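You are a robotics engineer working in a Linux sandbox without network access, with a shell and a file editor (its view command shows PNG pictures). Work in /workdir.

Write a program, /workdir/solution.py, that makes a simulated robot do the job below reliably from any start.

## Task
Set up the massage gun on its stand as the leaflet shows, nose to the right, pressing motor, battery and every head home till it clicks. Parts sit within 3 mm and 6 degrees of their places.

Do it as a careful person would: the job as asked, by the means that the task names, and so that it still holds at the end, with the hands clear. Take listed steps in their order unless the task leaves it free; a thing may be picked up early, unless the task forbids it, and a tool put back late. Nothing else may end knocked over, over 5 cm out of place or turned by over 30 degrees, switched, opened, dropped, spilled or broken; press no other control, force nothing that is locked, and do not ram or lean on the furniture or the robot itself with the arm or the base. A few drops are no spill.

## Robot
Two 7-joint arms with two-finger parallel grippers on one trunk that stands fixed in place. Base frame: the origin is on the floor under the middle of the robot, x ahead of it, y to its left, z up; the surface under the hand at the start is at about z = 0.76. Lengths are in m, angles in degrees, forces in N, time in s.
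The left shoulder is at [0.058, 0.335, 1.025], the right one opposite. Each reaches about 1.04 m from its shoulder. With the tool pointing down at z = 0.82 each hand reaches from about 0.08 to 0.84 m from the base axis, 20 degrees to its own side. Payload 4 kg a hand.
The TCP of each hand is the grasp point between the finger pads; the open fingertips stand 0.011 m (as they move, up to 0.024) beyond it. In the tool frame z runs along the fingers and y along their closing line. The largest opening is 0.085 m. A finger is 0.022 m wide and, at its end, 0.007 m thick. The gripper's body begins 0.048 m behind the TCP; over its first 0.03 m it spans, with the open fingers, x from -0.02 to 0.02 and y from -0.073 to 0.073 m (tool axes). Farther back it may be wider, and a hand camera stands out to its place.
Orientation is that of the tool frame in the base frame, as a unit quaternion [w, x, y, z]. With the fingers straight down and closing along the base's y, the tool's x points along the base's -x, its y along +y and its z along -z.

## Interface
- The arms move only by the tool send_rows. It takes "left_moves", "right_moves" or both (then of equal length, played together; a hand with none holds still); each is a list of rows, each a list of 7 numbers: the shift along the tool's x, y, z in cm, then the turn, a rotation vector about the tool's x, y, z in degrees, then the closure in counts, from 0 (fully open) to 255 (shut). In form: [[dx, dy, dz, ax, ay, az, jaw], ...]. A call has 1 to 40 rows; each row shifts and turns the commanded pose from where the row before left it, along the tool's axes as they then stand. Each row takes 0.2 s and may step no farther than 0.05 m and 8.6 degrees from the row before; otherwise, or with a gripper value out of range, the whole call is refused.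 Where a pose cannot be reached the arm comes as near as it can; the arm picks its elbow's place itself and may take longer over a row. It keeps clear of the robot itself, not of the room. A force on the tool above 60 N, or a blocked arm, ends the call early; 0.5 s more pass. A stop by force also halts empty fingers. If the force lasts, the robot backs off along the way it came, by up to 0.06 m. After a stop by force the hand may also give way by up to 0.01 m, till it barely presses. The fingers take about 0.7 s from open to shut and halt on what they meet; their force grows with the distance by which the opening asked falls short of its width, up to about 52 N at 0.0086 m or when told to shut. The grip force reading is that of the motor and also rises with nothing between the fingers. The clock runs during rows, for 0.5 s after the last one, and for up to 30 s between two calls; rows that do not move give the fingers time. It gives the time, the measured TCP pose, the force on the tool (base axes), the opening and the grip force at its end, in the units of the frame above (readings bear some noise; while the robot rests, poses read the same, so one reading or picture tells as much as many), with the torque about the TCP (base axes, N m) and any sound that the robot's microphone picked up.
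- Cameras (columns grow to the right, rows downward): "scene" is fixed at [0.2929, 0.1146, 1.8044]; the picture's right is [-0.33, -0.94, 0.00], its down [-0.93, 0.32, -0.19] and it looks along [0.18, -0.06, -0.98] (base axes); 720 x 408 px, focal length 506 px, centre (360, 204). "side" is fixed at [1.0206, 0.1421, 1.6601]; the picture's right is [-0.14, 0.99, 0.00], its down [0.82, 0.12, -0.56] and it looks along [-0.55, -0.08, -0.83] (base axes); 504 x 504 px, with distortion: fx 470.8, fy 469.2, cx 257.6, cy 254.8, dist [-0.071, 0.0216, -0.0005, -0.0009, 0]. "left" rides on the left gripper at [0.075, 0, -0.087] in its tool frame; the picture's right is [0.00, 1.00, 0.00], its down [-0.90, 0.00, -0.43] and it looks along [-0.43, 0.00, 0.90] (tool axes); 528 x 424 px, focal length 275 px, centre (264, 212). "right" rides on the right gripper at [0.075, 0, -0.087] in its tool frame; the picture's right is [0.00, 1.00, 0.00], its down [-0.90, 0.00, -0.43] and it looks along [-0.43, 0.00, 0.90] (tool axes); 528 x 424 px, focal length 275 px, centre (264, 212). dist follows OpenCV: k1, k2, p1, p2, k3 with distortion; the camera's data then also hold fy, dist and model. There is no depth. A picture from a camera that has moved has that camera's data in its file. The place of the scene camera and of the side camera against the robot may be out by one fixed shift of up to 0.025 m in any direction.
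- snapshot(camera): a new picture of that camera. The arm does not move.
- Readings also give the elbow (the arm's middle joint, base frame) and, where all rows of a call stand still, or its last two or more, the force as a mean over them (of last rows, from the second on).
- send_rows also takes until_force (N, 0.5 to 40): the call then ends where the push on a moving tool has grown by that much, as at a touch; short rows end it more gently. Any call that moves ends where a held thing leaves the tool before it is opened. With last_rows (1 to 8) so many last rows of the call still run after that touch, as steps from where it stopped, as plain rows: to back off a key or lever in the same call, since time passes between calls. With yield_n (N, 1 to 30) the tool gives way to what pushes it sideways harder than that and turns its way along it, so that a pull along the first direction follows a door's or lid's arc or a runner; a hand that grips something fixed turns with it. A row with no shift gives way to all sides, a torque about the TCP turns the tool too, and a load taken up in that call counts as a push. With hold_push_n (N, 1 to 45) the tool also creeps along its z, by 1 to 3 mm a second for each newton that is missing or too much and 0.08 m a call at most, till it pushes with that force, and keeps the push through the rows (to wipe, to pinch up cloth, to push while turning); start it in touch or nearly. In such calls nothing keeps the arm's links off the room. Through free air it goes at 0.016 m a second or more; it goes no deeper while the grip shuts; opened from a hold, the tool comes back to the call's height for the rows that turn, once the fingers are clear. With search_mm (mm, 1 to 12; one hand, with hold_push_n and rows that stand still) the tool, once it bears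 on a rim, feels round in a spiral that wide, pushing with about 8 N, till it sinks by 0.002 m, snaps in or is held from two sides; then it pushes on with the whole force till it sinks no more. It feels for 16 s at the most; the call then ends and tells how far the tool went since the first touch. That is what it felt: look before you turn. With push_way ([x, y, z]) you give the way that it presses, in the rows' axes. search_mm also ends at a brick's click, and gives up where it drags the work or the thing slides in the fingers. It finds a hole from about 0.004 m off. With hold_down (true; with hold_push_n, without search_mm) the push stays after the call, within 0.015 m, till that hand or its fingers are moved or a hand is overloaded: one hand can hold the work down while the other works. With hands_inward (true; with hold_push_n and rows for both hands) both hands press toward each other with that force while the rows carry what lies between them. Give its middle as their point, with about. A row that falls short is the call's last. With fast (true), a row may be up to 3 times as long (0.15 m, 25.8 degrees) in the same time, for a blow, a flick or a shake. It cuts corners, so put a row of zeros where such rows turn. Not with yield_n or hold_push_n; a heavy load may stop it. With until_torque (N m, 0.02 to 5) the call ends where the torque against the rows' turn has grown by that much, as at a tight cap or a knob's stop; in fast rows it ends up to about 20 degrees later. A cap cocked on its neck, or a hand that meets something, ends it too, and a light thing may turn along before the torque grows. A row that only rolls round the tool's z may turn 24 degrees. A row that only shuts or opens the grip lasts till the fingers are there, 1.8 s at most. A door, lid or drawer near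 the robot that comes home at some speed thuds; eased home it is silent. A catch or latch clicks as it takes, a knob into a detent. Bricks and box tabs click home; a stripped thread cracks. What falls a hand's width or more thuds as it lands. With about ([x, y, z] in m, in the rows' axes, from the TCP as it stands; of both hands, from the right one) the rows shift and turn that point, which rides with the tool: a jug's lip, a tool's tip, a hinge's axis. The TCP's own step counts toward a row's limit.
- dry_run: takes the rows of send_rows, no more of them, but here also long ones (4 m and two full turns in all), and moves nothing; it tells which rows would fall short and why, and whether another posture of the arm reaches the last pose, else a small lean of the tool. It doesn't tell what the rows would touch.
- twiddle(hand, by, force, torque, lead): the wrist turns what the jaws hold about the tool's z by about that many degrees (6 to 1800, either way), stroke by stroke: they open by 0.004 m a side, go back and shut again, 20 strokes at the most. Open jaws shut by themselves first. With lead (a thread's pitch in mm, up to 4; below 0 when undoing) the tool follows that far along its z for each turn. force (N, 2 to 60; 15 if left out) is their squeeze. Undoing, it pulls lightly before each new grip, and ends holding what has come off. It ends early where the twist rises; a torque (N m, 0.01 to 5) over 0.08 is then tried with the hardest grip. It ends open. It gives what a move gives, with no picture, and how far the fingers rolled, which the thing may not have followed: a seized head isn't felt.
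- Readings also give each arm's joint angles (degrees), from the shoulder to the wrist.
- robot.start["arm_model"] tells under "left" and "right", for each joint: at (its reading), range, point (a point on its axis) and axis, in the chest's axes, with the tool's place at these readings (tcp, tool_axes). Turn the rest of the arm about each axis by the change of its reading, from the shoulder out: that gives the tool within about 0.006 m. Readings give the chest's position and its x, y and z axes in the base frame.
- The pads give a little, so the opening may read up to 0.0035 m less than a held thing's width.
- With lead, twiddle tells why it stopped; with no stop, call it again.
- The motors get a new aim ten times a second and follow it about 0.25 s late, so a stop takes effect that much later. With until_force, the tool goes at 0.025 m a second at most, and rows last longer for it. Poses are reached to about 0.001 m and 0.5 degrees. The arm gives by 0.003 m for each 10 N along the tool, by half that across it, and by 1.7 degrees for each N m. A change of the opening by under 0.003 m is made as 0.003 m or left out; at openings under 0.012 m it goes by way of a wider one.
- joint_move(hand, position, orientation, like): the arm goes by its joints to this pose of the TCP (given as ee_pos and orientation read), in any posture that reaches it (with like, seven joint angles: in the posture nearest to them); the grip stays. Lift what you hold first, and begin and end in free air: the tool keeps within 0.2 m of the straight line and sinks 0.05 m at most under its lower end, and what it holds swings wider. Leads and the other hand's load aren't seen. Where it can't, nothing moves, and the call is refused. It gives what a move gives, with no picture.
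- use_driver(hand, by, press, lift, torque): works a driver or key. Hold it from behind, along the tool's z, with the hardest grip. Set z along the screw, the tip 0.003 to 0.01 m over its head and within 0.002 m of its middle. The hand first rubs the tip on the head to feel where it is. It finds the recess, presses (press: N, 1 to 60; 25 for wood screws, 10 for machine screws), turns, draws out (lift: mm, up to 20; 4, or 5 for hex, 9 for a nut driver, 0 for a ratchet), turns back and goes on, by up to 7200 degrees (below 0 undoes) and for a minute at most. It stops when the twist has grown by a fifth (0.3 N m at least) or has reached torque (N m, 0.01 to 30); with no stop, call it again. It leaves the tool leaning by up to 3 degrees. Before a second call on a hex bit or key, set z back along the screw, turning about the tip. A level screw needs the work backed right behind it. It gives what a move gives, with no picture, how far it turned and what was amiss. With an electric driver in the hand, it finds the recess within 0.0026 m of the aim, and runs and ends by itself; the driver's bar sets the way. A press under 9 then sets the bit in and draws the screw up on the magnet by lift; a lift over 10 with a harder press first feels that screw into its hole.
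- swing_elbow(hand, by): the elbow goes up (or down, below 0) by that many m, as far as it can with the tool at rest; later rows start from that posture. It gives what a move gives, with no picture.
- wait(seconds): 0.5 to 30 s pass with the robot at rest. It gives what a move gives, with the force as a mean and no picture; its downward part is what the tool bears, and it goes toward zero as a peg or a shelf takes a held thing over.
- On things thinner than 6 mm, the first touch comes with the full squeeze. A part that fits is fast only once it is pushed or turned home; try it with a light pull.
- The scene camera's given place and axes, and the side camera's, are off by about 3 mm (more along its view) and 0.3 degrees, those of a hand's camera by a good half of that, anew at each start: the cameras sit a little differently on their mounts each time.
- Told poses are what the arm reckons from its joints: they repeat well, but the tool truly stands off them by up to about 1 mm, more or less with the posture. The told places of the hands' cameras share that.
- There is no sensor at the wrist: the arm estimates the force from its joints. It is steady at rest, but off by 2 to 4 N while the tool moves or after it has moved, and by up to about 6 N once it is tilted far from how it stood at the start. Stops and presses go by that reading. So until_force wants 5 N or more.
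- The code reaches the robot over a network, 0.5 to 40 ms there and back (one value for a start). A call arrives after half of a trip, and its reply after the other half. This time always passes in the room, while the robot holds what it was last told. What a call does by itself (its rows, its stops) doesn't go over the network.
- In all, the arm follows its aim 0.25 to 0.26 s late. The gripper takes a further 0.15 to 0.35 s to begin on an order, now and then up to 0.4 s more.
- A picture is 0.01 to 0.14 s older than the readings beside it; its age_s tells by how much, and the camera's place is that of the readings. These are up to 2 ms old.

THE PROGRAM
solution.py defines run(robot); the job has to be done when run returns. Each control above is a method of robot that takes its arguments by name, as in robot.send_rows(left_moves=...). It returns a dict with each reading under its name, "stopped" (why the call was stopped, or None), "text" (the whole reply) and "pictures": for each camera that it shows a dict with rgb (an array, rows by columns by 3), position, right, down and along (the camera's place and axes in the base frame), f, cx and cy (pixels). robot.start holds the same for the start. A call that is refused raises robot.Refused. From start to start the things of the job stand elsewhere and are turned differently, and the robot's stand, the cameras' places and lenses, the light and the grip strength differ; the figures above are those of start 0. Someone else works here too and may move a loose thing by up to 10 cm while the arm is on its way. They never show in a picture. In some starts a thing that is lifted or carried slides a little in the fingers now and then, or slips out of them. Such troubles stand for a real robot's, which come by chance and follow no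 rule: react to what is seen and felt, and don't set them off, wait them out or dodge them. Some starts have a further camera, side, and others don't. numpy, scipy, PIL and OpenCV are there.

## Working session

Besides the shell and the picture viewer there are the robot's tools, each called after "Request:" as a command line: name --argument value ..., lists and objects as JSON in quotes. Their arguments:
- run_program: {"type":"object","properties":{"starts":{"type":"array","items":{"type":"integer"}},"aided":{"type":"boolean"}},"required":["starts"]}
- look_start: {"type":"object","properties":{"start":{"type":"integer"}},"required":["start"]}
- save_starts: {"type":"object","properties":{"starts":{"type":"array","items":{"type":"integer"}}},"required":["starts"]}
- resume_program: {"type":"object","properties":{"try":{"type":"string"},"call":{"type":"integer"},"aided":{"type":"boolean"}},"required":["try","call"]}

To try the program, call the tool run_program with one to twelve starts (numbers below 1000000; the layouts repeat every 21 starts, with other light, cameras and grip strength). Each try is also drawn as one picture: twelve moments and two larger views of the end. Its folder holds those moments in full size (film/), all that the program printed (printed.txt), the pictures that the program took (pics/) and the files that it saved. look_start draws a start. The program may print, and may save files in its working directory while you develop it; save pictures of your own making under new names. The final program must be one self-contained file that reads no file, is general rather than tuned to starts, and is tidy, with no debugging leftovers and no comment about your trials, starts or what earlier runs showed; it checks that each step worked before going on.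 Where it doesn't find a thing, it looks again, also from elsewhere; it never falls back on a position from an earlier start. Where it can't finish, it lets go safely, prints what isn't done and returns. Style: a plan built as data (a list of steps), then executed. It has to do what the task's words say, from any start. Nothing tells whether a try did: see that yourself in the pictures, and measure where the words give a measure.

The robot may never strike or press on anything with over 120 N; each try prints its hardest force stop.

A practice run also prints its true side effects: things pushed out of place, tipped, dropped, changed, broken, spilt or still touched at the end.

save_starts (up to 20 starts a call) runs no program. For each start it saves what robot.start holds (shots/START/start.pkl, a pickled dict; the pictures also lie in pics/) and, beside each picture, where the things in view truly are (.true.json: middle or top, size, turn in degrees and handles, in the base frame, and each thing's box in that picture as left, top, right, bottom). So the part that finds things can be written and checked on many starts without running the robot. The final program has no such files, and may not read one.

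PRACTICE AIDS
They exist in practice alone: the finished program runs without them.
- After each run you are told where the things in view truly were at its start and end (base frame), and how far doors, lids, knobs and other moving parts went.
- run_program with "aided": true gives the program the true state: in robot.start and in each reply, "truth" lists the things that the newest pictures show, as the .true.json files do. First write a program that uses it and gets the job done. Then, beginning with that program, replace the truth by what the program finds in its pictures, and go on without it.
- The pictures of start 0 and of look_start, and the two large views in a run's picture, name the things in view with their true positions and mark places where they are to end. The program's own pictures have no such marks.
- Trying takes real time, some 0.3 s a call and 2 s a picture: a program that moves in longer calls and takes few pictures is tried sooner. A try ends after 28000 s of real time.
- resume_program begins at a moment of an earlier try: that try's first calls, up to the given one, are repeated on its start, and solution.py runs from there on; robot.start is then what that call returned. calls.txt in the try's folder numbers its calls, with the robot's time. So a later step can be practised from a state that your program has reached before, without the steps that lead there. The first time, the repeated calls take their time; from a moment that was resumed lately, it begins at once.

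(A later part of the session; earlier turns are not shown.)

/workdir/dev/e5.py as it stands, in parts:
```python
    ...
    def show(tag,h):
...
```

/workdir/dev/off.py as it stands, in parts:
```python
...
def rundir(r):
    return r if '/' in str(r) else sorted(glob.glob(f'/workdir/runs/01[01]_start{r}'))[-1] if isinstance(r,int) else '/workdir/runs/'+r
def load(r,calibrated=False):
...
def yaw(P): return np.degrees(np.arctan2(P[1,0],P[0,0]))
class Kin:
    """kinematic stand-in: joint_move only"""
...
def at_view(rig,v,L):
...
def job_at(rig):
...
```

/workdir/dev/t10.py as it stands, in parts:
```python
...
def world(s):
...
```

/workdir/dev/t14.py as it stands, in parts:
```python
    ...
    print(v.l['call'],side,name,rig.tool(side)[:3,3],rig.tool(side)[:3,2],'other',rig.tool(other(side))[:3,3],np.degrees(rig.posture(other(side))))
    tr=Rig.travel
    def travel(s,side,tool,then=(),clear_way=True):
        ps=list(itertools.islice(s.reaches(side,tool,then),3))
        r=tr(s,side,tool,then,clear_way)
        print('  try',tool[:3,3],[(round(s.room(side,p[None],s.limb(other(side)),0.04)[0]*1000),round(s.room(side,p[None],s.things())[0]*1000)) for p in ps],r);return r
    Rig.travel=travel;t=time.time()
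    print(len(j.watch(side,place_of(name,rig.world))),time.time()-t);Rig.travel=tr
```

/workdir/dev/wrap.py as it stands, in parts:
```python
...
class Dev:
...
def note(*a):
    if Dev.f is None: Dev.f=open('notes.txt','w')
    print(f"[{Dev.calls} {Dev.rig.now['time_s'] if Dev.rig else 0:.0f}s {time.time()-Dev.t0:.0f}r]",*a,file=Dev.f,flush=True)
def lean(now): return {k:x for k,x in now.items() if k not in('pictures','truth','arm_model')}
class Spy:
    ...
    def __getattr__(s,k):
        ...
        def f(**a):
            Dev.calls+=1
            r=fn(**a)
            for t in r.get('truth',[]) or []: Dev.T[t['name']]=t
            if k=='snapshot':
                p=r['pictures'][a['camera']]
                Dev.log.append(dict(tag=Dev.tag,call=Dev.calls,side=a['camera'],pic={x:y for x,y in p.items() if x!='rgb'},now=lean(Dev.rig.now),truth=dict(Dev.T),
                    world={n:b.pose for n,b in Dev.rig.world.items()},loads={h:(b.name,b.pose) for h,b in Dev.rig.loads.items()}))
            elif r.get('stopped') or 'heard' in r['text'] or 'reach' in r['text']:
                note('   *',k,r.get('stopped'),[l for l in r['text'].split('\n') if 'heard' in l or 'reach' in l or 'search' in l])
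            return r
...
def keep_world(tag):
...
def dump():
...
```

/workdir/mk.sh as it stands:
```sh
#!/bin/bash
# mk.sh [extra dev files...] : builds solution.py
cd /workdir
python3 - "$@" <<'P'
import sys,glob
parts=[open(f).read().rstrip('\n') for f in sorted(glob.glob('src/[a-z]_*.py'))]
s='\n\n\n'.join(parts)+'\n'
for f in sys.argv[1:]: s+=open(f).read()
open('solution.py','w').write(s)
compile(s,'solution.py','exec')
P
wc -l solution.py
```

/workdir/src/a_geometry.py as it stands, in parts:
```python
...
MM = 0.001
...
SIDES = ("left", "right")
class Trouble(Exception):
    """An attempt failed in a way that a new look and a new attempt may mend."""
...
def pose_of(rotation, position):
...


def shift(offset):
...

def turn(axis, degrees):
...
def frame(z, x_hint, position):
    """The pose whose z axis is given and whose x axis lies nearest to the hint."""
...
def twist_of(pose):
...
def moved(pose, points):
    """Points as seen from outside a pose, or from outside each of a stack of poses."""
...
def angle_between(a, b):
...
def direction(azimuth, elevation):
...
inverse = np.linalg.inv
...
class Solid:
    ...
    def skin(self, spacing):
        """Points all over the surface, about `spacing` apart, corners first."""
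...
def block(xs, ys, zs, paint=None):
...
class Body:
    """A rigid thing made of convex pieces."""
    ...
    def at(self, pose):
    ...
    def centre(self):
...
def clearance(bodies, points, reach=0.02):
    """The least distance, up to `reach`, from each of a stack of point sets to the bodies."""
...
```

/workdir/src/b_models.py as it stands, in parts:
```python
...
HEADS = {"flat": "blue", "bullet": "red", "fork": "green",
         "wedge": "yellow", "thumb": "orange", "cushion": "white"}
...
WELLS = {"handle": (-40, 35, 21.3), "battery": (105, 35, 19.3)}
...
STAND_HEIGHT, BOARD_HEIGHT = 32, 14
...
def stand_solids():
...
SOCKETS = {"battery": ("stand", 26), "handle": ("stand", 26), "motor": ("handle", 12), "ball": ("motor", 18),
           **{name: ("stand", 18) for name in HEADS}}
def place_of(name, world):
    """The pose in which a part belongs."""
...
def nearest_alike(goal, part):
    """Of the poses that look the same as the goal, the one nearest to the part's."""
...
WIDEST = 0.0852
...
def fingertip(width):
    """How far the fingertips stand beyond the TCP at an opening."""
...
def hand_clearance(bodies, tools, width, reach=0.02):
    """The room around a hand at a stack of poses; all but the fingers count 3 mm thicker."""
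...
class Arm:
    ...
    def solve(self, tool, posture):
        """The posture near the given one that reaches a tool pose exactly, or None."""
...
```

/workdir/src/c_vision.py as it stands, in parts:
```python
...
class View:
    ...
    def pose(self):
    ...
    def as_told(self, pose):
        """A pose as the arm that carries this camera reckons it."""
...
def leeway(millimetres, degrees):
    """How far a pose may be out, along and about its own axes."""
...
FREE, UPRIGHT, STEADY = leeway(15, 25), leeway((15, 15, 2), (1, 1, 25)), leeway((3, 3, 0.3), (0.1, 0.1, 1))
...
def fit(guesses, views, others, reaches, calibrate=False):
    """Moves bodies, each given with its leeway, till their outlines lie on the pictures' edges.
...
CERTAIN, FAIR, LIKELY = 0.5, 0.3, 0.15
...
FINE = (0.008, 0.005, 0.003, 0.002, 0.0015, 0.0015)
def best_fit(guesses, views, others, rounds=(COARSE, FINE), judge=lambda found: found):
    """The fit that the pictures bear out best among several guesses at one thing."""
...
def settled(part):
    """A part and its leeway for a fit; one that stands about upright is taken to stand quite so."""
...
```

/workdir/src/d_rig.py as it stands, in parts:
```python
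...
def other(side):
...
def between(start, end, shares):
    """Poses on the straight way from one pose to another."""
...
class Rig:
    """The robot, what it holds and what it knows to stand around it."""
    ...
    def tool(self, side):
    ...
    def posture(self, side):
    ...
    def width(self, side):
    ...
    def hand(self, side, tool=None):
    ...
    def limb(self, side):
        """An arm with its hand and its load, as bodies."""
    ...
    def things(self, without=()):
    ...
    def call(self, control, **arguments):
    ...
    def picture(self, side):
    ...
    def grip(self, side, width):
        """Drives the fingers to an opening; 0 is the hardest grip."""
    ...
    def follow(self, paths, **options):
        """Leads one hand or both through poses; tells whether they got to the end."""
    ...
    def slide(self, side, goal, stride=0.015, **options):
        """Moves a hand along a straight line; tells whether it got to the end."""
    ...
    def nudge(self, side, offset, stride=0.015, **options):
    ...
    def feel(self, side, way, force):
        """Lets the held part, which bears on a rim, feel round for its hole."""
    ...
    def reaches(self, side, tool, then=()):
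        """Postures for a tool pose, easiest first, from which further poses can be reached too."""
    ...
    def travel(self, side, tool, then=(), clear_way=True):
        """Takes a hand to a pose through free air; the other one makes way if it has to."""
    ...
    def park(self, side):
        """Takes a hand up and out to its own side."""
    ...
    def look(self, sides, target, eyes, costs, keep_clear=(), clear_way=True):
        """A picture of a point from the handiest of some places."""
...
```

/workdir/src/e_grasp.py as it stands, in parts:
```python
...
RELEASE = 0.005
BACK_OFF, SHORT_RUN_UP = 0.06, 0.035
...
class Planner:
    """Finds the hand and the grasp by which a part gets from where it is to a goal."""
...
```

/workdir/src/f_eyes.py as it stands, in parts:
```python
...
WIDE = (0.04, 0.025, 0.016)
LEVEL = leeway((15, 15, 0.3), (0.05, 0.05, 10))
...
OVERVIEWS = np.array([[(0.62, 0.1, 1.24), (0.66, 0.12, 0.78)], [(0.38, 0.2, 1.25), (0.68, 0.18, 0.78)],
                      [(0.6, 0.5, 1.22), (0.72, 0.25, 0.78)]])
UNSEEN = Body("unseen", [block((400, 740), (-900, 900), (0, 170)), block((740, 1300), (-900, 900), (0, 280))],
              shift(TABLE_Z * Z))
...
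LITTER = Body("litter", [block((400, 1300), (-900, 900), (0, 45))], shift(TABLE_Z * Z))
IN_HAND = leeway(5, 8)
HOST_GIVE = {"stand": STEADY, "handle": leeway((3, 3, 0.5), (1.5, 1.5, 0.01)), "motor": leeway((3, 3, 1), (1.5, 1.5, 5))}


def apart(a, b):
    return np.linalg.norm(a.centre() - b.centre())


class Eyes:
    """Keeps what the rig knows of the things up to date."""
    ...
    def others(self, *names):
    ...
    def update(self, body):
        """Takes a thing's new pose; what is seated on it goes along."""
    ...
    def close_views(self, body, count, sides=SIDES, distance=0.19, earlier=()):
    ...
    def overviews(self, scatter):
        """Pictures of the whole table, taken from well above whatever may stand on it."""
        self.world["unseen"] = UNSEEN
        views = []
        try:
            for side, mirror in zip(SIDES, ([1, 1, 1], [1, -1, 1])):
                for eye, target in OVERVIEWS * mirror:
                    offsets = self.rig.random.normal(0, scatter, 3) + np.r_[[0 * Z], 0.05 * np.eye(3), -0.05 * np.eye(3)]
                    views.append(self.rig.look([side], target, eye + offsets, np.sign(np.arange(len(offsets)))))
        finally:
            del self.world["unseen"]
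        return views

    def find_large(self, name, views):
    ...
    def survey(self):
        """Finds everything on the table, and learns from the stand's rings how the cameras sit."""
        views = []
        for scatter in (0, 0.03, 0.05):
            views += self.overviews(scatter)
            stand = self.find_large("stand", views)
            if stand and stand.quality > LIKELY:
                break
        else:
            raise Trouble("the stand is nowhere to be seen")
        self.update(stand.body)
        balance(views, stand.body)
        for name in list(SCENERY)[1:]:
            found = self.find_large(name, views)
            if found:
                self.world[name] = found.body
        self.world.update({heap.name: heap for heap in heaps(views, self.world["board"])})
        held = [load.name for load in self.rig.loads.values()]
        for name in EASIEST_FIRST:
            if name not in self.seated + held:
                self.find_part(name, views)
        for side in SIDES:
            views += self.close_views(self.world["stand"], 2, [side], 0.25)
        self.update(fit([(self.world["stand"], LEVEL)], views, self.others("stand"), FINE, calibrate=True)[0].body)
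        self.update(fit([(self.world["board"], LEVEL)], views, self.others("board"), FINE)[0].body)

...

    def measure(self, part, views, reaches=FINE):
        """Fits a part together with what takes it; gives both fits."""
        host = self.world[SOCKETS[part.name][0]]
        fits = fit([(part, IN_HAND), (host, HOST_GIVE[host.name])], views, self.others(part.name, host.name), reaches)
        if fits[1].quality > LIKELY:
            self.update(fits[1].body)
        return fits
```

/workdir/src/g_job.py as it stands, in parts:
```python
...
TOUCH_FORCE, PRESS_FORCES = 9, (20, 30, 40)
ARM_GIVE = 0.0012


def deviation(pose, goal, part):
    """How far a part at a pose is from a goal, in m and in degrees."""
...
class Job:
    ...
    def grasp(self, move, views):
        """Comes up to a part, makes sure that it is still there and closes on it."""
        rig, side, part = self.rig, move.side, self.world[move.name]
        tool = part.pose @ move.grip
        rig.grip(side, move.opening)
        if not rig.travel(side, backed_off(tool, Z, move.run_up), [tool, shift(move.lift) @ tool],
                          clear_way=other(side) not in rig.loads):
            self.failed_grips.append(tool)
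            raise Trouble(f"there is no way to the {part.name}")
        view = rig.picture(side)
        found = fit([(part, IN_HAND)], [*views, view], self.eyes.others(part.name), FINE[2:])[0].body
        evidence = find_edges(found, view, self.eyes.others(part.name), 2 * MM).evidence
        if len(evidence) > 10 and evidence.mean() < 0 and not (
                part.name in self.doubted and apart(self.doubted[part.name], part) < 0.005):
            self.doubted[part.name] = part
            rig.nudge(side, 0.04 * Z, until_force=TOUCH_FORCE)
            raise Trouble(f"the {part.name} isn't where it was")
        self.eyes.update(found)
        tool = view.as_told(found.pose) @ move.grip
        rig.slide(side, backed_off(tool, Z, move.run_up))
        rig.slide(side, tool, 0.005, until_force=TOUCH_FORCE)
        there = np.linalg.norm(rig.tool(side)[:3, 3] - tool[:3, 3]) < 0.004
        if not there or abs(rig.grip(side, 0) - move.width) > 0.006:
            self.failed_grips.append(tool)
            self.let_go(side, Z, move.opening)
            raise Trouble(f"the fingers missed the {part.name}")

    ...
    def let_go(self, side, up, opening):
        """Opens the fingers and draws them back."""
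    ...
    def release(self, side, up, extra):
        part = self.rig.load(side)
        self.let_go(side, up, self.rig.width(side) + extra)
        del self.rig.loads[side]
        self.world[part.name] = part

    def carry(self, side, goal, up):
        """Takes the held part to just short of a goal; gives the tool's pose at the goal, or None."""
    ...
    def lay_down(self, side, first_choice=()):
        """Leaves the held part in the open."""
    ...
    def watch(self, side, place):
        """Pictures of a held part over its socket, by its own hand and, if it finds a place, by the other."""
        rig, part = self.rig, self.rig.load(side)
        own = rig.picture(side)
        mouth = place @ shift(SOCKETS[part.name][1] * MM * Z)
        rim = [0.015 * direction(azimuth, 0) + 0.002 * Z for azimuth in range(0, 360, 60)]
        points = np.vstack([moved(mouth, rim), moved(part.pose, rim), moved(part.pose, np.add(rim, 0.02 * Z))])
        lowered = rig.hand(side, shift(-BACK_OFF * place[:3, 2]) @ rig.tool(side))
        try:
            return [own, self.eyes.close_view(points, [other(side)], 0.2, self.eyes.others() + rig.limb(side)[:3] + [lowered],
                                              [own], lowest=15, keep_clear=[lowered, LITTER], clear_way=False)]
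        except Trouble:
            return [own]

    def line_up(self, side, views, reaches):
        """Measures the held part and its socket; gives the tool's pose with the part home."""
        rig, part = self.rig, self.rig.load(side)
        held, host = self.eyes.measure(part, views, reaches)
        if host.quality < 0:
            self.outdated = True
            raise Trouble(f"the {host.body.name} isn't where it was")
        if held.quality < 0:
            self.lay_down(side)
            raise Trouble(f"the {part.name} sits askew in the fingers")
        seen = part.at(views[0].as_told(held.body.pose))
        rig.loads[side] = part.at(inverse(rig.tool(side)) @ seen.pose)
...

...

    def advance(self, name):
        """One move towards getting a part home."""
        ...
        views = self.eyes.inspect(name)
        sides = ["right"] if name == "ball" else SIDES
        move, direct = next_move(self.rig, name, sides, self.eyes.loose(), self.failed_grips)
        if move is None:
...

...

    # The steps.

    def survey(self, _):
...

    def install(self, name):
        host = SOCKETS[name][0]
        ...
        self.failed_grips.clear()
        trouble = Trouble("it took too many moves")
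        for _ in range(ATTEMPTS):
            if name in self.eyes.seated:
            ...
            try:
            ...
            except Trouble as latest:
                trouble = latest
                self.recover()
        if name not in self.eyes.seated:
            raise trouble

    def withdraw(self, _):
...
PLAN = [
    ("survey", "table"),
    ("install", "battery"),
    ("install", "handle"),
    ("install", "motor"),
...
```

```bash
cd /workdir && python3 - <<'E'
def sub(f,a,b):
    s=open(f).read();assert s.count(a)==1,(f,a,s.count(a));open(f,'w').write(s.replace(a,b))
F='src/f_eyes.py'
sub(F,'''IN_HAND = leeway(5, 8)
HOST_GIVE = {"stand": STEADY, "handle": leeway((3, 3, 0.5), (1.5, 1.5, 0.01)), "motor": leeway((3, 3, 1), (1.5, 1.5, 5))}


def apart(a, b):
    return np.linalg.norm(a.centre() - b.centre())
''','''HOST_GIVE = {"handle": leeway((0.6, 0.6, 0.3), (0.3, 0.3, 0.01)), "motor": leeway((1.5, 1.5, 0.5), (0.6, 0.6, 5))}
# How a part may slip between the pads, in the tool's axes: a little, and by the steps that are tried besides.
PINCHED, PINCHED_BALL = leeway((3, 0.5, 3), (2, 6, 2)), leeway((3, 0.5, 3), 6)
SLIPS = ([turn(Y, way * angle) for angle in (10, 20, 32, 46) for way in (1, -1)]
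         + [shift(way * step * axis) for axis in (X, Z) for step in (0.006, 0.012) for way in (1, -1)])


def apart(a, b):
    return np.linalg.norm(a.centre() - b.centre())


def play(part, pads):
    """The leeway of a part that is pinched between pads at a pose."""
    axes = part.pose[:3, :3].T @ pads[:3, :3]
    lever = np.cross(np.eye(3), moved(inverse(pads), part.centre())).T
    return np.block([[axes, axes @ lever], [np.zeros((3, 3)), axes]]) @ (PINCHED_BALL if part.name == "ball" else PINCHED)
''')
sub(F,'''        self.world["unseen"] = UNSEEN
        views = []
        try:
            for side, mirror in zip(SIDES, ([1, 1, 1], [1, -1, 1])):
                for eye, target in OVERVIEWS * mirror:
                    offsets = self.rig.random.normal(0, scatter, 3) + np.r_[[0 * Z], 0.05 * np.eye(3), -0.05 * np.eye(3)]
                    views.append(self.rig.look([side], target, eye + offsets, np.sign(np.arange(len(offsets)))))
        finally:
            del self.world["unseen"]
        return views
''','''        views = []
        for side, mirror in zip(SIDES, ([1, 1, 1], [1, -1, 1])):
            for eye, target in OVERVIEWS * mirror:
                offsets = self.rig.random.normal(0, scatter, 3) + np.r_[[0 * Z], 0.05 * np.eye(3), -0.05 * np.eye(3)]
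                views.append(self.rig.look([side], target, eye + offsets, np.sign(np.arange(len(offsets))), [UNSEEN]))
        return views
''')
sub(F,'''        views = []
        for scatter in (0, 0.03, 0.05):
            views += self.overviews(scatter)
''','''        views = []
        if not self.world:
            self.world["unseen"] = UNSEEN
        for scatter in (0, 0.03, 0.05):
            views += self.overviews(scatter)
''')
sub(F,'''        self.update(stand.body)
        balance''','''        self.world.pop("unseen", None)
        self.update(stand.body)
        balance''')
s=open(F).read();i=s.index("    def measure(self")
s=s[:i]+'''    def follow_stand(self, guess):
        """Measures the stand and the board after the stand was pushed to about some pose."""
        self.update(self.world["stand"].at(guess))
        views = self.close_views(self.world["stand"], 3, distance=0.27)
        guesses = [(self.world["stand"].at(guess @ turn(Z, angle)), LEVEL) for angle in (0, 10, -10)]
        found = best_fit(guesses, views, self.others("stand"), (WIDE[1:], FINE))
        if found.quality < FAIR:
            return self.survey()
        self.update(found.body)
        self.update(fit([(self.world["board"], LEVEL)], views, self.others("board"), FINE)[0].body)

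    def measure(self, side, views):
        """Fits a held part together with what takes it; gives the part and how well its host was seen."""
        part, host = self.rig.load(side), SOCKETS[self.rig.loads[side].name][0]
        pads = self.rig.tool(side) @ shift((fingertip(self.rig.width(side)) - 0.008) * Z)
        guesses = [part.at(pads @ slip @ inverse(pads) @ part.pose) for slip in [np.eye(4), *SLIPS]]
        fits = [fit([(guess, play(guess, pads))], views, self.others(), FINE[1:-1])[0] for guess in guesses]
        part = max([fits[0]._replace(evidence=fits[0].evidence + 6), *fits[1:]], key=lambda found: found.evidence).body
        for names in dict.fromkeys([("stand",), tuple(dict.fromkeys(["stand", host]))]):
            guesses = [(self.world[name], HOST_GIVE.get(name, STEADY)) for name in names]
            held, *hosts = fit([(part, play(part, pads)), *guesses], views, self.others(*names), FINE[1:])
            for found in hosts:
                self.update(found.body)
        return held.body, hosts[-1].quality
'''
open(F,'w').write(s)

J='src/g_job.py'
sub(J,'''        found = fit([(part, IN_HAND)], [*views, view]''','''        found = fit([settled(part)], [*views, view]''')
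s=open(J).read();i=s.index("    def line_up(self");j=s.index("    def advance(self")
s=s[:i]+'''    def line_up(self, side, views):
        """Measures the held part and its socket; gives the tool's pose with the part home."""
        rig, part = self.rig, self.rig.load(side)
        held, quality = self.eyes.measure(side, views)
        if quality < 0:
            self.outdated = True
            raise Trouble(f"the {SOCKETS[part.name][0]} isn't where it was")
        seen = part.at(views[0].as_told(held.pose))
        rig.loads[side] = part.at(inverse(rig.tool(side)) @ seen.pose)
        distance, angle = deviation(seen.pose, part.pose, part)
        if distance > 0.005 or angle > 8:
            raise Trouble(f"the {part.name} has slid in the fingers")
        return nearest_alike(views[0].as_told(place_of(part.name, self.world)), seen) @ inverse(rig.loads[side].pose)

    def steady(self, side, hands=()):
        """Takes hold of the seated motor and points its nose the right way; gives the turn that it made."""
        rig, motor = self.rig, self.world["motor"]
        move = Planner(rig, motor, besides=hands).best(motor.pose, Z, [side])
        if move is None:
            raise Trouble("there is no room to hold the motor")
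        self.grasp(move._replace(lift=0 * Z), [])
        found = self.world["motor"].pose
        goal = frame(found[:3, 2], self.world["stand"].pose[:3, 0], found[:3, 3])
        rig.slide(side, goal @ inverse(found) @ rig.aims[side], until_force=15)
        self.eyes.update(motor.at(goal))
        return goal @ inverse(motor.pose)

    def enter(self, side, home, up, depth):
        """Lowers the held part into its socket, feeling for it if it meets the rim; tells whether it is in."""
        rig = self.rig
        rig.slide(side, shift(-TOUCH_FORCE * ARM_GIVE * up) @ home, 0.002, until_force=TOUCH_FORCE)
        if self.short_of(side, home, up) > depth - 0.004:
            rig.feel(side, -up, 15)
        return self.short_of(side, home, up) < depth - 0.004

    def short_of(self, side, home, up):
        return (self.rig.tool(side)[:3, 3] - home[:3, 3]) @ up

    def press(self, side, home, up, clicks):
        """Pushes the held part ever harder till it clicks or, if it has no click, bottoms; tells whether it did."""
        rig, name = self.rig, self.rig.loads[side].name
        line = inverse(frame(up, X + Y, rig.tool(side)[:3, 3]))

        def is_home():
            return abs(self.short_of(side, home, up)) < 0.003 if name == "handle" else rig.clicks > clicks

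        for force in PRESS_FORCES[:1] if name == "handle" else PRESS_FORCES:
            if is_home() or np.linalg.norm(moved(line, rig.tool(side)[:3, 3])[:2]) > 0.005:
                break
            reach = max(0, self.short_of(side, home, up)) + force * ARM_GIVE + 0.004
            rig.nudge(side, -reach * up, 0.002, until_force=force)
        return is_home()

    def insert(self, side):
        """Puts the held part in its place and lets go of it."""
        rig, name = self.rig, self.rig.loads[side].name
        place, depth = place_of(name, self.world), SOCKETS[name][1] * MM
        up = place[:3, 2]
        if self.carry(side, place, up) is None:
            self.lay_down(side)
            raise Trouble(f"the {name} can't be put in as it is held")
        views = self.watch(side, place)
        cameras = [side, other(side)][:len(views)]
        home = self.line_up(side, views)
        if name == "ball":
            home = self.steady(other(side), [rig.hand(side, home), rig.hand(side)]) @ home
        clicks = rig.clicks
        try:
            rig.slide(side, shift((depth + 0.009) * up) @ home, 0.005, until_force=TOUCH_FORCE)
            home = self.line_up(side, [rig.picture(camera) for camera in cameras])
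            up = place_of(name, self.world)[:3, 2]
            rig.slide(side, shift((depth + 0.005) * up) @ home)
            if not self.enter(side, home, up, depth):
                raise Trouble(f"the {name} doesn't find its way in")
            is_home = self.press(side, home, up, clicks)
            self.release(side, up, RELEASE)
        finally:
            if side in rig.loads:
                rig.slide(side, shift(BACK_OFF * up) @ home, 0.005, until_force=20)
            if name == "ball":
                self.let_go(other(side), Z, WIDEST)
        if not is_home:
            raise Trouble(f"the {name} hasn't gone home")
        self.eyes.seated.append(name)
        self.eyes.update(self.world[name].at(nearest_alike(place_of(name, self.world), self.world[name])))

'''+s[j:]
s=s.replace('''        sides = ["right"] if name == "ball" else SIDES
''','''        sides = SIDES if name != "ball" else ["right" if self.world["motor"].pose[1, 0] < 0 else "left"]
''')
s=s.replace('''                del self.rig.loads[side]
        if self.outdated''','''                del self.rig.loads[side]
                self.rig.grip(side, WIDEST / 2)
        if self.outdated''')
s=s.replace('''        trouble = Trouble("it took too many moves")
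''','''        trouble = "it took too many moves"
''').replace('''            raise trouble
''','''            raise Trouble(trouble)
''').replace("trouble = latest","trouble = str(latest)")
s=s.replace('''    # The steps.
''','''    # Turning the stand, with the shut fingers of both hands as pins in its two wells.

    def sweep(self, goal):
        """Poses by which the stand turns to a goal with most room around it."""
        stand, board = self.world["stand"], self.world["board"]
        bodies = self.rig.things(("table", "stand", "board"))[1:] + [Body("holders", board.solids[1:], board.pose)]
        edge = stand.solids[0].skin(0.012)
        shares = np.linspace(0, 1, 61)
        turned = between(pose_of(stand.pose[:3, :3], 0), pose_of(goal[:3, :3], 0), shares)
        best, most = None, 0.003
        for u, v in itertools.product((0, -12, 12), (0, -12, 12, -24, -36, -48)):
            bulge = np.sqrt(np.abs(np.sin(np.pi * shares)))[:, None] * (board.pose[:3, :3] @ [u * MM, v * MM, 0])
            poses = turned.copy()
            poses[:, :3, 3] = np.linspace(stand.pose[:3, 3], goal[:3, 3], len(shares)) + bulge
            room = clearance(bodies, moved(poses[4:], edge)).min() - 0.05 * np.hypot(u, v) * MM
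            if room > most and moved(inverse(board.pose), poses[:, :3, 3])[:, 1].min() > -0.07:
                best, most = poses, room
        if best is None:
            raise Trouble("there is no room to turn the stand")
        return best

    def swivel(self, goal):
        """Turns the stand towards a goal, as far as that goes without crossing the hands."""
        rig, poses = self.rig, self.sweep(goal)
        wells = moved(poses, [(x * MM, y * MM, (STAND_HEIGHT - PIN_DEPTH) * MM) for x, y, _ in WELLS.values()])
        wells = wells[:, np.argsort(-wells[len(poses) // 4, :, 1])]
        crossed = (wells[:, 0, 1] - wells[:, 1, 1] < -0.02) & (np.arange(len(poses)) > len(poses) // 4)
        count = crossed.argmax() if crossed.any() else len(poses)
        paths = {side: [frame(direction(azimuth, -78), -direction(azimuth, 0), tip) @ shift(-fingertip(0) * Z)
                        for tip in wells[np.linspace(0, count - 1, 36).round().astype(int), i]]
                 for i, (side, azimuth) in enumerate(zip(SIDES, (-90, 90)))}
        for side, path in paths.items():
            rig.grip(side, 0)
            if not rig.travel(side, shift(BACK_OFF * Z) @ path[0], path[::7], clear_way=side == "left"):
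                raise Trouble("there is no way to the stand's wells")
        try:
            for side, path in paths.items():
                rig.slide(side, path[0], 0.005, until_force=12)
                if self.short_of(side, path[0], Z) > 0.004:
                    raise Trouble("the fingers missed the stand's wells")
            rig.follow(paths)
        finally:
            for side in SIDES:
                rig.slide(side, rig.tool(side))
                rig.nudge(side, BACK_OFF * Z, 0.005)
                rig.grip(side, WIDEST / 2)
        tips = [moved(rig.tool(side), fingertip(0) * Z) - BACK_OFF * Z for side in SIDES]
        return poses[np.linalg.norm(wells - tips, axis=-1).sum(-1).argmin()]

    # The steps.
''')
s=s.replace('''    def install(self, name):''','''    def face(self, _):
        """Turns the stand round if it stands so that the gun's nose wouldn't point to the right."""
        if angle_between(self.world["stand"].pose[:3, 0], -Y) < 20:
            return
        goal = self.world["board"].pose @ shift(np.array(STAND_PLACE) * MM)
        for _ in range(5):
            try:
                self.eyes.follow_stand(self.swivel(goal))
            except Trouble:
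                self.eyes.survey()
            if angle_between(self.world["stand"].pose[:3, 0], -Y) < 10:
                return
        raise Trouble("it still stands askew")

    def install(self, name):''')
s=s.replace('''    ("survey", "table"),
''','''    ("survey", "table"),
    ("face", "stand"),
''')
s=s.replace("ARM_GIVE = 0.0012\n","ARM_GIVE = 0.0012\nPIN_DEPTH = 14\nSTAND_PLACE = (0, -24, BOARD_HEIGHT)\n")
s=s.replace('self.rig.things(("table", "stand", "board"))[1:]','self.rig.things(("stand", "board"))[1:]')
open(J,'w').write(s)
E
cat > dev/trace.py <<'E'
TN={'battery':'spare battery','handle':'gun handle','motor':'gun motor','stand':'gun stand','board':'drying board','box':'A-marked box','leaflet':'massage gun leaflet',**{n:n+' head' for n in list(HEADS)+['ball']}}
def v1(v,k=1000): return '['+' '.join(f'{x*k:.1f}' for x in v)+']'
def err(b):
    t=Dev.T.get(TN.get(b.name))
    c=moved(b.pose,[0.014,0,0.033]) if b.name=='motor' else b.centre()
    return '' if t is None else f"err{v1(c-t['centre'])} t{angle_between(b.pose[:3,2],Z):.0f}/{t['tilt']}"
def _trace(cls,name,show=None,tag=False):
    fn=getattr(cls,name) if cls else globals()[name]
    def w(*a,**k):
        if tag: Dev.tag=name+' '+' '.join(x for x in a if isinstance(x,str))
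        r=fn(*a,**k)
        if show:
            try:
                text=show(r,*a,**k)
                if text is not None: note(name,text)
            except Exception: note(traceback.format_exc())
        return r
    setattr(cls,name,w) if cls else globals().__setitem__(name,w)
_ti=Trouble.__init__
def _t(self,*a): _ti(self,*a);note('!!',*a)
Trouble.__init__=_t
def _move(r,rig,name,*a):
    m,d=r
    if m is None: return 'NONE'
    g=m.grip;c=g[:3,3]+g[:3,2]*fingertip(m.width)
    return f"{m.name} {'direct' if d else 'DETOUR'} {m.side[0]}{m.cost:.1f} p{angle_between(-g[:3,2],Z):.0f} z{c[2]*1000:.0f} w{m.width*1000:.0f}+{(m.opening-m.width)*1000:.0f}"
def _dv(pose,goal,part): return '%.1fmm %.1fdeg'%tuple(np.multiply(deviation(pose,goal,part),[1000,1]))
_trace(None,'next_move',_move)
_trace(None,'locate',lambda r,p,*a,**k:f"{p.name} q{r.quality:.2f} {err(r.body)}" if r else p.name+' none')
_trace(Eyes,'survey',lambda r,e:keep_world('survey'),True)
_trace(Eyes,'inspect',None,True)
_trace(Eyes,'follow_stand',lambda r,e,g:f"{_dv(e.world['stand'].pose,g,Body('motor',stand_solids()))} {angle_between(e.world['stand'].pose[:3,0],-Y):.1f} {err(e.world['stand'])} board {err(e.world['board'])}",True)
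_trace(Eyes,'measure',lambda r,e,side,views:f"{r[0].name} n{len(views)} host{r[1]:.2f} chg {_dv(r[0].pose,e.rig.load(side).pose,r[0])} off{v1(moved(inverse(place_of(r[0].name,e.world)),r[0].pose[:3,3]))} {deviation(r[0].pose,place_of(r[0].name,e.world),r[0])[1]:.1f}deg {err(r[0])}")
_trace(Job,'grasp',lambda r,j,m,v:f"{m.name} w{j.rig.width(m.side)*1000:.1f}/{m.width*1000:.0f} {err(j.world[m.name])}",True)
_trace(Job,'lay_down',lambda *a:'',True)
_trace(Job,'steady',lambda r,j,*a:f"{np.degrees(twist_of(r)[5]):.1f}deg",True)
_trace(Job,'insert',lambda r,j,s:keep_world('insert'),True)
_trace(Job,'install',lambda r,j,n:'DONE '+n)
def _felt(name):
    fn=getattr(Job,name)
    def p(j,side,home,up,*a):
        rig=j.rig;call=rig.call;log=[]
        def state(): 
            d=rig.tool(side)[:3,3]-home[:3,3];return f"{d@up*1000:.1f}/{np.linalg.norm(d-up*(d@up))*1000:.1f}/{np.degrees(np.linalg.norm(twist_of(inverse(home)@rig.tool(side))[3:])):.1f}"
        def c(control,**k):
            n=rig.clicks;r=call(control,**k);log.append(f"{k.get('until_force','FEEL')}:{state()}{' click' if rig.clicks>n else ''}{'' if r['stopped'] else ' nostop'}");return r
        rig.call=c;r=None
        try: r=fn(j,side,home,up,*a);return r
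        finally: del rig.call;note(name,rig.loads[side].name,' | '.join(log),r)
    setattr(Job,name,p)
_felt('enter');_felt('press')
_run=run
def run(robot):
    try: _run(robot)
    except Exception: note(traceback.format_exc());print('EXC')
    keep_world('end');dump()
E
python3 - <<'E'
s=open('/workdir/dev/wrap.py').read()
a=s.index("            elif r.get('stopped')");b=s.index("            return r")
s=s[:a]+'''            else:
                stop=r.get('stopped') or ''
                if 'as much as was asked' in stop: stop='touch' if a.get('until_force') and not getattr(Dev.rig.call,'__name__','')=='c' else ''
                said=[l[:200] for l in r['text'].split('\\n') if 'heard' in l and 'snap' not in l or 'reach' in l or 'search' in l or 'felt' in l]
                if stop or said: note('   *',k,a.get('until_force',''),stop[:150],*said)
'''+s[b:]
s=s.replace(''' {time.time()-Dev.t0:.0f}r]"''',''']"''')
open('/workdir/dev/wrap.py','w').write(s)
E
./mk.sh dev/wrap.py dev/trace.py
cat > dev/t15.py <<'E'
exec(open('/workdir/dev/off.py').read())
# replays in-hand measurements
for run in sys.argv[1:]:
  rig,V,L=load(run,True)
  for i,v in enumerate(V):
    if v.side in v.l['loads'] and v.tag.startswith('insert'):
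        views=[v]+[w for w in V[i+1:i+2] if w.side!=v.side and w.l['loads']]
        for w in views[::-1]: at_view(rig,w,L)
        if len(views)>1: rig.now=views[1].l['now']
        e=Eyes(rig);part=rig.load(v.side);t=time.time()
        if SOCKETS[part.name][0] not in rig.world: continue
        b,q=e.measure(v.side,views);d=deviation(v.as_told(b.pose),part.pose,part)
        print(v.l['call'],part.name,len(views),f"host{q:.2f} chg {d[0]*1000:.1f} {d[1]:.1f}",err(b,views[-1].l['truth']),f'{time.time()-t:.1f}s')
        if v.l['call']>820 or run.endswith('15') and v.l['call']>150: break
E
OMP_NUM_THREADS=1 python3 dev/t15.py 011_start7 011_start15
```

```text
2049 solution.py
56 battery 1 host0.79 chg 0.8 1.1 err[ 0.01 -1.01 -0.6 ] tilt1.1/0 0.2s
59 battery 1 host0.80 chg 0.6 1.1 err[ 1.16  0.17 -0.56] tilt1.2/0 0.2s
89 battery 2 host0.60 chg 1.4 1.1 err[ 1.07 -0.22 -0.31] tilt1.0/1 0.5s
95 battery 2 host0.59 chg 0.4 0.3 err[ 0.8  -0.69 -0.37] tilt0.3/0 0.6s
131 handle 2 host0.78 chg 3.4 1.9 err[ 0.64 -0.51 -0.13] tilt2.0/2 0.6s
141 handle 2 host0.71 chg 8.7 10.7 err[ 1.13 -0.61  0.68] tilt10.7/11 0.6s
147 handle 2 host0.76 chg 0.6 0.6 err[-1.97  2.59 -5.2 ] tilt0.7/9 0.7s
360 fork 2 host0.77 chg 9.8 18.0 err[-0.48 -0.02 -0.3 ] tilt17.8/18 0.7s
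368 fork 2 host0.74 chg 0.5 1.0 err[ 0.09 -0.54  0.55] tilt0.9/1 0.6s
374 fork 2 host0.64 chg 0.9 0.2 err[-0.1  -0.32  0.14] tilt0.4/0 0.6s
408 wedge 2 host0.54 chg 1.2 0.6 err[0.88 0.75 0.11] tilt0.5/1 0.5s
417 wedge 2 host0.64 chg 0.6 2.0 err[ 0.79 -0.27  0.11] tilt2.2/0 0.5s
454 thumb 2 host0.40 chg 0.8 0.6 err[-0.54 -0.66  0.53] tilt0.3/0 0.5s
460 thumb 2 host0.48 chg 0.5 1.7 err[-0.3  -0.12 -0.09] tilt1.7/0 0.5s
634 cushion 2 host0.41 chg 1.3 1.6 err[-0.01  0.03 -0.9 ] tilt1.5/0 0.5s
640 cushion 2 host0.38 chg 0.6 0.7 err[-0.31 -0.98 -1.22] tilt1.0/1 0.4s
790 bullet 1 host0.84 chg 1.1 2.3 err[-0.66 -0.03  1.23] tilt2.1/1 0.3s
793 bullet 1 host0.81 chg 0.9 1.1 err[0.82 0.18 0.44] tilt1.3/2 0.3s
798 bullet 1 host0.80 chg 0.6 0.4 err[0.18 0.59 1.  ] tilt0.4/2 0.3s
801 bullet 1 host0.80 chg 0.6 0.7 err[0.26 0.43 0.29] tilt0.5/2 0.3s
806 bullet 1 host0.80 chg 0.2 0.2 err[-0.08  0.18  0.95] tilt0.3/2 0.3s
809 bullet 1 host0.78 chg 0.6 1.1 err[ 0.54 -0.24  0.06] tilt1.2/3 0.3s
814 bullet 1 host0.83 chg 0.3 0.3 err[-0.56  0.44  0.94] tilt0.4/2 0.3s
817 bullet 1 host0.81 chg 1.0 0.9 err[ 0.12 -0.46  0.41] tilt1.3/2 0.3s
822 bullet 1 host0.82 chg 0.4 0.5 err[0.04 0.31 1.54] tilt0.5/2 0.2s
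55 battery 2 host0.81 chg 0.7 0.8 err[ 0.26 -0.17 -0.33] tilt1.0/0 0.5s
61 battery 2 host0.78 chg 0.7 0.7 err[-0.43 -0.73  0.62] tilt0.9/0 0.5s
101 handle 2 host0.82 chg 0.8 0.2 err[ 0.26 -0.43 -0.15] tilt0.4/0 0.5s
108 handle 2 host0.81 chg 0.4 0.3 err[ 0.35  0.03 -0.44] tilt0.2/0 0.6s
140 motor 2 host0.54 chg 0.2 2.9 err[ 0.13 -0.13 -0.14] tilt3.2/2 0.8s
147 motor 2 host0.53 chg 0.5 0.7 err[-0.14  0.11 -0.55] tilt1.0/2 0.9s
180 motor 2 host-0.19 chg 0.6 3.3 err[0.14 0.41 0.2 ] tilt3.1/2 0.9s
```

```bash
cd /workdir && export OMP_NUM_THREADS=1; (python3 dev/t11.py 0 1 2 3 4 5 > /tmp/a.txt 2>&1 &  python3 dev/t11.py 6 7 8 9 10 > /tmp/b.txt 2>&1; wait); cat /tmp/a.txt /tmp/b.txt | sed 's/ 0\./ ./g'; python3 dev/t14.py 011_start7 56 790
```

```text
0 t32 | fla .58 4 .49 1.2 | bul .65 2 .73 1.2 | for .50 2 .55 .3 | wed .65 3 .73 1.3 | thu .65 2 .75 1.8 | mot .30 4 .29 .6 | cus .73 2 .64 2.4 | han .46 2 .50 .8 | bat .46 4 .76 1.1 | bal .54 2 .80 1.5
1 t25 | fla .54 3 .65 1.4 | bul .71 2 .79 .6 | for .67 3 .67 .5 | wed .59 4 .72 1.3 | thu .70 4 .80 1.4 | mot .34 3 .50 .8 | cus .68 4 .87 1.3 | han .61 3 .55 1.0 | bat .38 3 .51 1.6 | bal .48 5 .74 .8
2 t29 | fla .82 3 .89 1.3 | bul .79 2 .80 .8 | for .47 4 .60 1.0 | wed .63 1 .72 .3 | thu .74 1 .65 .6 | mot .32 2 .40 .6 | cus .68 3 .55 2.2 | han .56 2 .49 .8 | bat .46 3 .52 .7 | bal .45 1 .46 .4
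3 t39 | fla .38 1 .72 1.0 | bul .40 3 .70 1.2 | for .14 2 .50 .5 | wed .64 2 .77 .7 | thu .70 1 .76 .2 | mot .37 2 .47 1.0 | cus .73 3 .26 1.7 | han .47 2 .49 1.3 | bat .51 2 .70 1.8 | bal .54 3 .73 .5
4 t40 | fla .79 3 .88 1.2 | bul .66 3 .69 1.9 | for .64 3 .61 .9 | wed .57 3 .69 .5 | thu .65 1 .72 .8 | mot .29 1 .42 .8 | cus .68 2 .73 2.2 | han .46 2 .50 1.0 | bat .23 8 .41 .8 | bal .43 3 .55 1.8
5 t42 | fla .59 1 .71 .8 | bul .81 2 .85 .3 | for .21 3 .50 1.1 | wed .30 4 .65 .5 | thu .45 1 .80 .5 | mot .34 2 .43 .3 | cus .41 2 .78 1.6 | han .48 2 .48 .3 | bat .64 2 .72 .5 | bal .45 1 .76 .5
6 t31 | fla .60 2 .76 1.4 | bul .28 1 .71 1.1 | for .27 3 .63 .8 | wed .59 1 .78 .8 | thu .69 1 .79 .9 | mot .35 1 .33 .7 | cus .78 1 .84 1.5 | han .58 1 .45 .6 | bat .54 2 .45 1.2 | bal .54 0 .79 .7
/workdir/src/c_vision.py:271: RuntimeWarning: invalid value encountered in scalar divide
  return (np.nansum(layers, 0) / np.maximum(np.isfinite(layers).sum(0), min(2, len(views)))).astype(np.float32)
Traceback (most recent call last):
  File "/workdir/dev/t11.py", line 10, in <module>
    locate=loc;t=time.time();e.survey();locate=_loc;t=time.time()-t
                             ~~~~~~~~^^
  File "/workdir/src/f_eyes.py", line 110, in survey
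    stand = self.find_large("stand", views)
  File "/workdir/src/f_eyes.py", line 95, in find_large
    guesses = search(views, Body(name, solids), [solids[i] for i in marks], TABLE_Z + foot * MM, headings, known)
  File "/workdir/src/c_vision.py", line 293, in search
    for level, layer in zip(levels, paint_maps(views, solid.paint, base + levels, ignore)):
                        ~~~^^^^^^^^^^^^^^^^^^^^^^^^^^^^^^^^^^^^^^^^^^^^^^^^^^^^^^^^^^^^^^^
TypeError: 'numpy.float32' object is not iterable
56 right battery [ 0.6  -0.16  0.89] [ 0.18 -0.68 -0.71] other [0.42 0.5  1.1 ] [  8.4  13.2  43.9  84.7  -9.   85.6 110.6]
  try [ 0.4  -0.1   0.94] [(40, 19), (40, 20), (40, -51)] False
  try [ 0.41 -0.09  0.96] [(40, 20), (40, 20), (40, -19)] False
1 2.9014885425567627
790 right bullet [0.53 0.01 0.9 ] [ 0.12 -0.22 -0.97] other [0.42 0.5  1.1 ] [ 11.1  13.8  48.1  84.6 -10.4  86.1  82. ]
  try [0.47 0.23 0.92] [(40, 20), (40, 20), (40, 20)] True
2 0.3925323486328125
```

```bash
cd /workdir && sed -i "s#runs/01\[01\]_start#runs/010_start#" dev/off.py && export OMP_NUM_THREADS=1; (python3 dev/t11.py 7 8 > /tmp/a.txt 2>&1 &  python3 dev/t11.py 9 10 > /tmp/b.txt 2>&1; wait); cat /tmp/a.txt /tmp/b.txt | sed 's/ 0\./ ./g'
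cat > dev/t16.py <<'E'
exec(open('/workdir/dev/t10.py').read().split("if __name__")[0])
rig=world(10);rig.robot=Kin(rig);j=job_at(rig);rig.now=dict(rig.now,text='')
rig.grip=lambda s,w:rig.now.update({s+'_width':w})
def follow(paths,**k):
    for h,p in paths.items():
        q=rig.posture(h)
        for T in p:
            q=rig.arms[h].solve(T,q)
        x,y,z,w=Rotation.from_matrix(p[-1][:3,:3]).as_quat()
        rig.now=dict(rig.now,**{h+'_joint angles':np.degrees(q),h+'_ee_pos':p[-1][:3,3],h+'_orientation':[w,x,y,z]});rig.aims[h]=p[-1]
    if len(paths)>1: print('pins',len(p),rig.room('left',rig.posture('left')[None],rig.limb('right'),0.1),np.degrees(rig.posture('left')),np.degrees(rig.posture('right')))
    return True
rig.follow=follow
goal=rig.world['board'].pose@shift(np.array(STAND_PLACE)*MM)
for k in range(2):
    t=time.time();p=j.swivel(goal);print(yaw(p),moved(inverse(rig.world['board'].pose),p[:3,3])*1000,time.time()-t,rig.robot.moves);rig.world['stand']=rig.world['stand'].at(p)
E
python3 dev/t16.py
```

```text
7 t29 | fla .86 2 .90 .8 | bul .83 2 .76 1.0 | for .42 4 .52 1.4 | wed .29 1 .44 2.6 | thu .60 0 .64 .2 | mot .32 1 .51 .6 | cus .63 2 .74 1.6 | han .56 2 .53 .5 | bat .37 2 .51 1.4 | bal .71 2 .77 1.3
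8 t33 | fla .74 2 .71 1.5 | bul .50 4 .70 1.9 | for .46 2 .75 1.8 | wed .53 3 .80 1.2 | thu .74 3 .75 1.4 | mot .39 3 .37 1.5 | cus .69 3 .66 1.3 | han .51 3 .54 1.3 | bat .43 2 .33 1.9 | bal .54 2 .65 1.6
9 t33 | fla .57 3 .79 1.1 | bul .46 4 .75 1.2 | for .41 3 .66 .8 | wed .70 0 .78 1.0 | thu .80 1 .77 .6 | mot .43 0 .39 1.4 | cus .74 2 .75 2.0 | han .49 4 .46 .7 | bat .68 3 .70 .6 | bal .52 1 .61 .6
10 t57 | fla .50 3 .49 .9 | bul .32 3 .62 .6 | for .39 2 .55 1.6 | wed .41 3 .73 .8 | thu .34 4 .58 1.7 | mot .31 3 .42 .9 | cus .40 3 .83 1.2 | han .40 4 .40 1.2 | bat .65 2 .66 .7 | bal .42 3Traceback (most recent call last):
  File "/workdir/dev/t16.py", line 16, in <module>
    t=time.time();p=j.swivel(goal);print(yaw(p),moved(inverse(rig.world['board'].pose),p[:3,3])*1000,time.time()-t,rig.robot.moves);rig.world['stand']=rig.world['stand'].at(p)
                    ~~~~~~~~^^^^^^
  File "/workdir/src/g_job.py", line 268, in swivel
    raise Trouble("there is no way to the stand's wells")
Trouble: there is no way to the stand's wells
```

```bash
cd /workdir && export OMP_NUM_THREADS=1; cat > /tmp/p.py <<'E'
s=open('/workdir/dev/t16.py').read()
s=s.replace("goal=rig.world","""tr=Rig.travel
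def travel(s,side,tool,then=(),clear_way=True):
    ps=list(itertools.islice(s.reaches(side,tool,then),3))
    r=tr(s,side,tool,then,clear_way)
    print('  try',side,tool[:3,3],len(list(s.reaches(side,tool))),[(round(s.room(side,p[None],s.limb(other(side)),0.04)[0]*1000),round(s.room(side,p[None],s.things())[0]*1000),np.degrees(p).round()) for p in ps],r);return r
Rig.travel=travel
goal=rig.world""")
exec(s)
E
python3 /tmp/p.py 2>&1 | head; python3 -c "
exec(open('/workdir/dev/off.py').read())
rig,V,L=load(10);print(np.degrees(rig.arms['left'].limits).T)"
```

```text
  try left [0.6  0.18 0.88] 6 [(40, 20, array([ 21.,  42.,  22.,  80., 150., -62., 100.])), (40, 20, array([ 31.,  46.,  41.,  81., 136., -69., 110.])), (40, 20, array([ -19.,   55.,  -58.,   79., -144.,  -64.,   52.]))] True
  try right [0.64 0.03 0.88] 6 [] False
Traceback (most recent call last):
  File "/tmp/p.py", line 9, in <module>
    exec(s)
    ~~~~^^^
  File "<string>", line 22, in <module>
  File "/workdir/src/g_job.py", line 268, in swivel
    raise Trouble("there is no way to the stand's wells")
Trouble: there is no way to the stand's wells
[[-175. -126. -175.    2. -175. -117. -175.]
 [ 175.  126.  175.  145.  175.  117.  175.]]
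```

```bash
cd /workdir && export OMP_NUM_THREADS=1; cat > /tmp/p.py <<'E'
s=open('/workdir/dev/t16.py').read()
s=s.replace("goal=rig.world","""tr=Rig.travel
def travel(s,side,tool,then=(),clear_way=True):
    if len(then):
        for p in s.reaches(side,tool): print(side,np.degrees(p).round(),[None if (q:=s.arms[side].solve(T,p)) is None else np.degrees(q)[[3,4,6]].round().tolist() for T in then][::2],then[-1][:3,3])
    return tr(s,side,tool,then,clear_way)
Rig.travel=travel
goal=rig.world""")
exec(s)
E
python3 /tmp/p.py 2>&1 | head -12
```

```text
left [ 21.  42.  22.  80. 150. -62. 100.] [[84.0, 147.0, 104.0], [88.0, 147.0, 99.0], [84.0, 147.0, 92.0]] [0.58 0.04 0.82]
left [ 31.  46.  41.  81. 136. -69. 110.] [[84.0, 132.0, 114.0], [88.0, 132.0, 110.0], [85.0, 131.0, 103.0]] [0.58 0.04 0.82]
left [ -19.   55.  -58.   79. -144.  -64.   52.] [[82.0, -140.0, 51.0], [86.0, -140.0, 44.0], [83.0, -140.0, 39.0]] [0.58 0.04 0.82]
left [ 38.  52.  59.  81. 124. -77. 117.] [[84.0, 120.0, 121.0], [88.0, 119.0, 118.0], [85.0, 118.0, 110.0]] [0.58 0.04 0.82]
left [  9.  41.  -0.  80. -14.  58. -91.] [[83.0, -15.0, -89.0], [87.0, -15.0, -94.0], [84.0, -15.0, -101.0]] [0.58 0.04 0.82]
left [ 21.  42.  22.  80. -30.  62. -80.] [[84.0, -33.0, -76.0], [88.0, -33.0, -81.0], [84.0, -33.0, -87.0]] [0.58 0.04 0.82]
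right [  27.   56.   -0.   49.  -11.   70. -114.] [[53.0, -12.0, -112.0], [39.0, -12.0, -112.0], [21.0, -12.0, -113.0]] [0.72 0.05 0.82]
right [  21.   57.  -17.   48.    5.   70. -121.] [[52.0, 5.0, -121.0], [39.0, 5.0, -118.0], [20.0, 5.0, -117.0]] [0.72 0.05 0.82]
right [  33.   56.   17.   49.  -27.   72. -107.] [[53.0, -28.0, -104.0], [40.0, -28.0, -106.0], [21.0, -28.0, -110.0]] [0.72 0.05 0.82]
right [  39.   58.   34.   50.  -41.   76. -101.] [[54.0, -43.0, -98.0], [40.0, -43.0, -101.0], [22.0, -44.0, -107.0]] [0.72 0.05 0.82]
right [  16.   60.  -34.   48.   20.   71. -128.] [[52.0, 21.0, -129.0], [38.0, 21.0, -124.0], [20.0, 21.0, -120.0]] [0.72 0.05 0.82]
right [ 44.  62.  51.  50. -55.  82. -96.] [[54.0, -57.0, -93.0], [41.0, -58.0, -97.0], [22.0, -58.0, -105.0]] [0.72 0.05 0.82]
```

```bash
cd /workdir && export OMP_NUM_THREADS=1; python3 - <<'E'
J='src/g_job.py'
s=open(J).read()
i=s.index("        paths = {side: [frame(direction(azimuth, -78)");j=s.index("        try:\n            for side, path in paths.items():")
s=s[:i]+'''        tracks = wells[np.linspace(0, count - 1, 36).round().astype(int)].swapaxes(0, 1)
        paths = {side: self.poise(side, track) for side, track in zip(SIDES, tracks)}
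'''+s[j:]
s=s.replace('''    def swivel(self, goal):''','''    def poise(self, side, track):
        """Takes shut fingers to above the start of a track; gives the tool's poses along it."""
        rig, sign = self.rig, 1 if side == "left" else -1
        rig.grip(side, 0)
        for lean, outward in itertools.product((18, 25, 10), (90, 60, 120)):
            attitude = frame(direction(-45 * sign, lean - 90), direction(outward * sign, 0), 0) @ shift(-PIN * Z)
            path = np.array([shift(point) @ attitude for point in track])
            if hand_clearance(rig.things(["stand"]), path, 0).min() > 0.008 and rig.travel(
                    side, shift(BACK_OFF * Z) @ path[0], path[::7], clear_way=side == SIDES[0]):
                return path
        raise Trouble("there is no way to the stand's wells")

    def swivel(self, goal):''')
s=s.replace("PIN_DEPTH = 14\n","PIN, PIN_DEPTH = fingertip(0) - 0.006, 6\n")
s=s.replace("if self.short_of(side, path[0], Z) > 0.004:","if self.short_of(side, path[0], Z) > 0.005:")
s=s.replace("moved(rig.tool(side), fingertip(0) * Z)","moved(rig.tool(side), PIN * Z)")
open(J,'w').write(s)
E
python3 dev/t16.py
```

```text
pins 36 [0.03] [ 41.49  43.33  24.46  94.89 137.23 -34.05  99.65] [  27.35   62.18   -0.31   48.15   -6.39   52.62 -112.9 ]
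-174.76843323798028 [ -5.78 -16.71  14.24] 0.20742058753967285 [('left', np.float64(64.0)), ('left', np.float64(64.0)), ('right', np.float64(48.0))]Traceback (most recent call last):
  File "/workdir/dev/t16.py", line 16, in <module>
    t=time.time();p=j.swivel(goal);print(yaw(p),moved(inverse(rig.world['board'].pose),p[:3,3])*1000,time.time()-t,rig.robot.moves);rig.world['stand']=rig.world['stand'].at(p)
                    ~~~~~~~~^^^^^^
  File "/workdir/src/g_job.py", line 275, in swivel
    paths = {side: self.poise(side, track) for side, track in zip(SIDES, tracks)}
                   ~~~~~~~~~~^^^^^^^^^^^^^
  File "/workdir/src/g_job.py", line 265, in poise
    raise Trouble("there is no way to the stand's wells")
Trouble: there is no way to the stand's wells
```

```bash
cd /workdir && export OMP_NUM_THREADS=1; python3 - <<'E'
J='src/g_job.py'
s=open(J).read()
s=s.replace('''        paths = {side: self.poise(side, track)''','''        rig.park(SIDES[1])
        paths = {side: self.poise(side, track)''')
s=s.replace("clear_way=side == SIDES[0])","clear_way=False)")
open(J,'w').write(s)
E
python3 /tmp/p.py 2>&1 | tail -n +14 | cut -c1-200 | awk 'NR%6==1' | head -20; python3 dev/t16.py 2>&1 | cut -c1-200 | tail -5
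```

```text
-174.76843323798028 [ -5.78 -16.71  14.24] 0.27164411544799805 [('right', np.float64(24.0)), ('left', np.float64(64.0)), ('left', np.float64(64.0)), ('right', np.float64(46.0))]
left [ 27.  53.  18.  59. -27.  56. -94.] [[62.0, -29.0, -91.0], [63.0, -29.0, -88.0], [68.0, -30.0, -85.0]] [0.7  0.12 0.82]
  File "/workdir/src/g_job.py", line 276, in swivel
    paths = {side: self.poise(side, track) for side, track in zip(SIDES, tracks)}
                   ~~~~~~~~~~^^^^^^^^^^^^^
  File "/workdir/src/g_job.py", line 265, in poise
    raise Trouble("there is no way to the stand's wells")
Trouble: there is no way to the stand's wells
```

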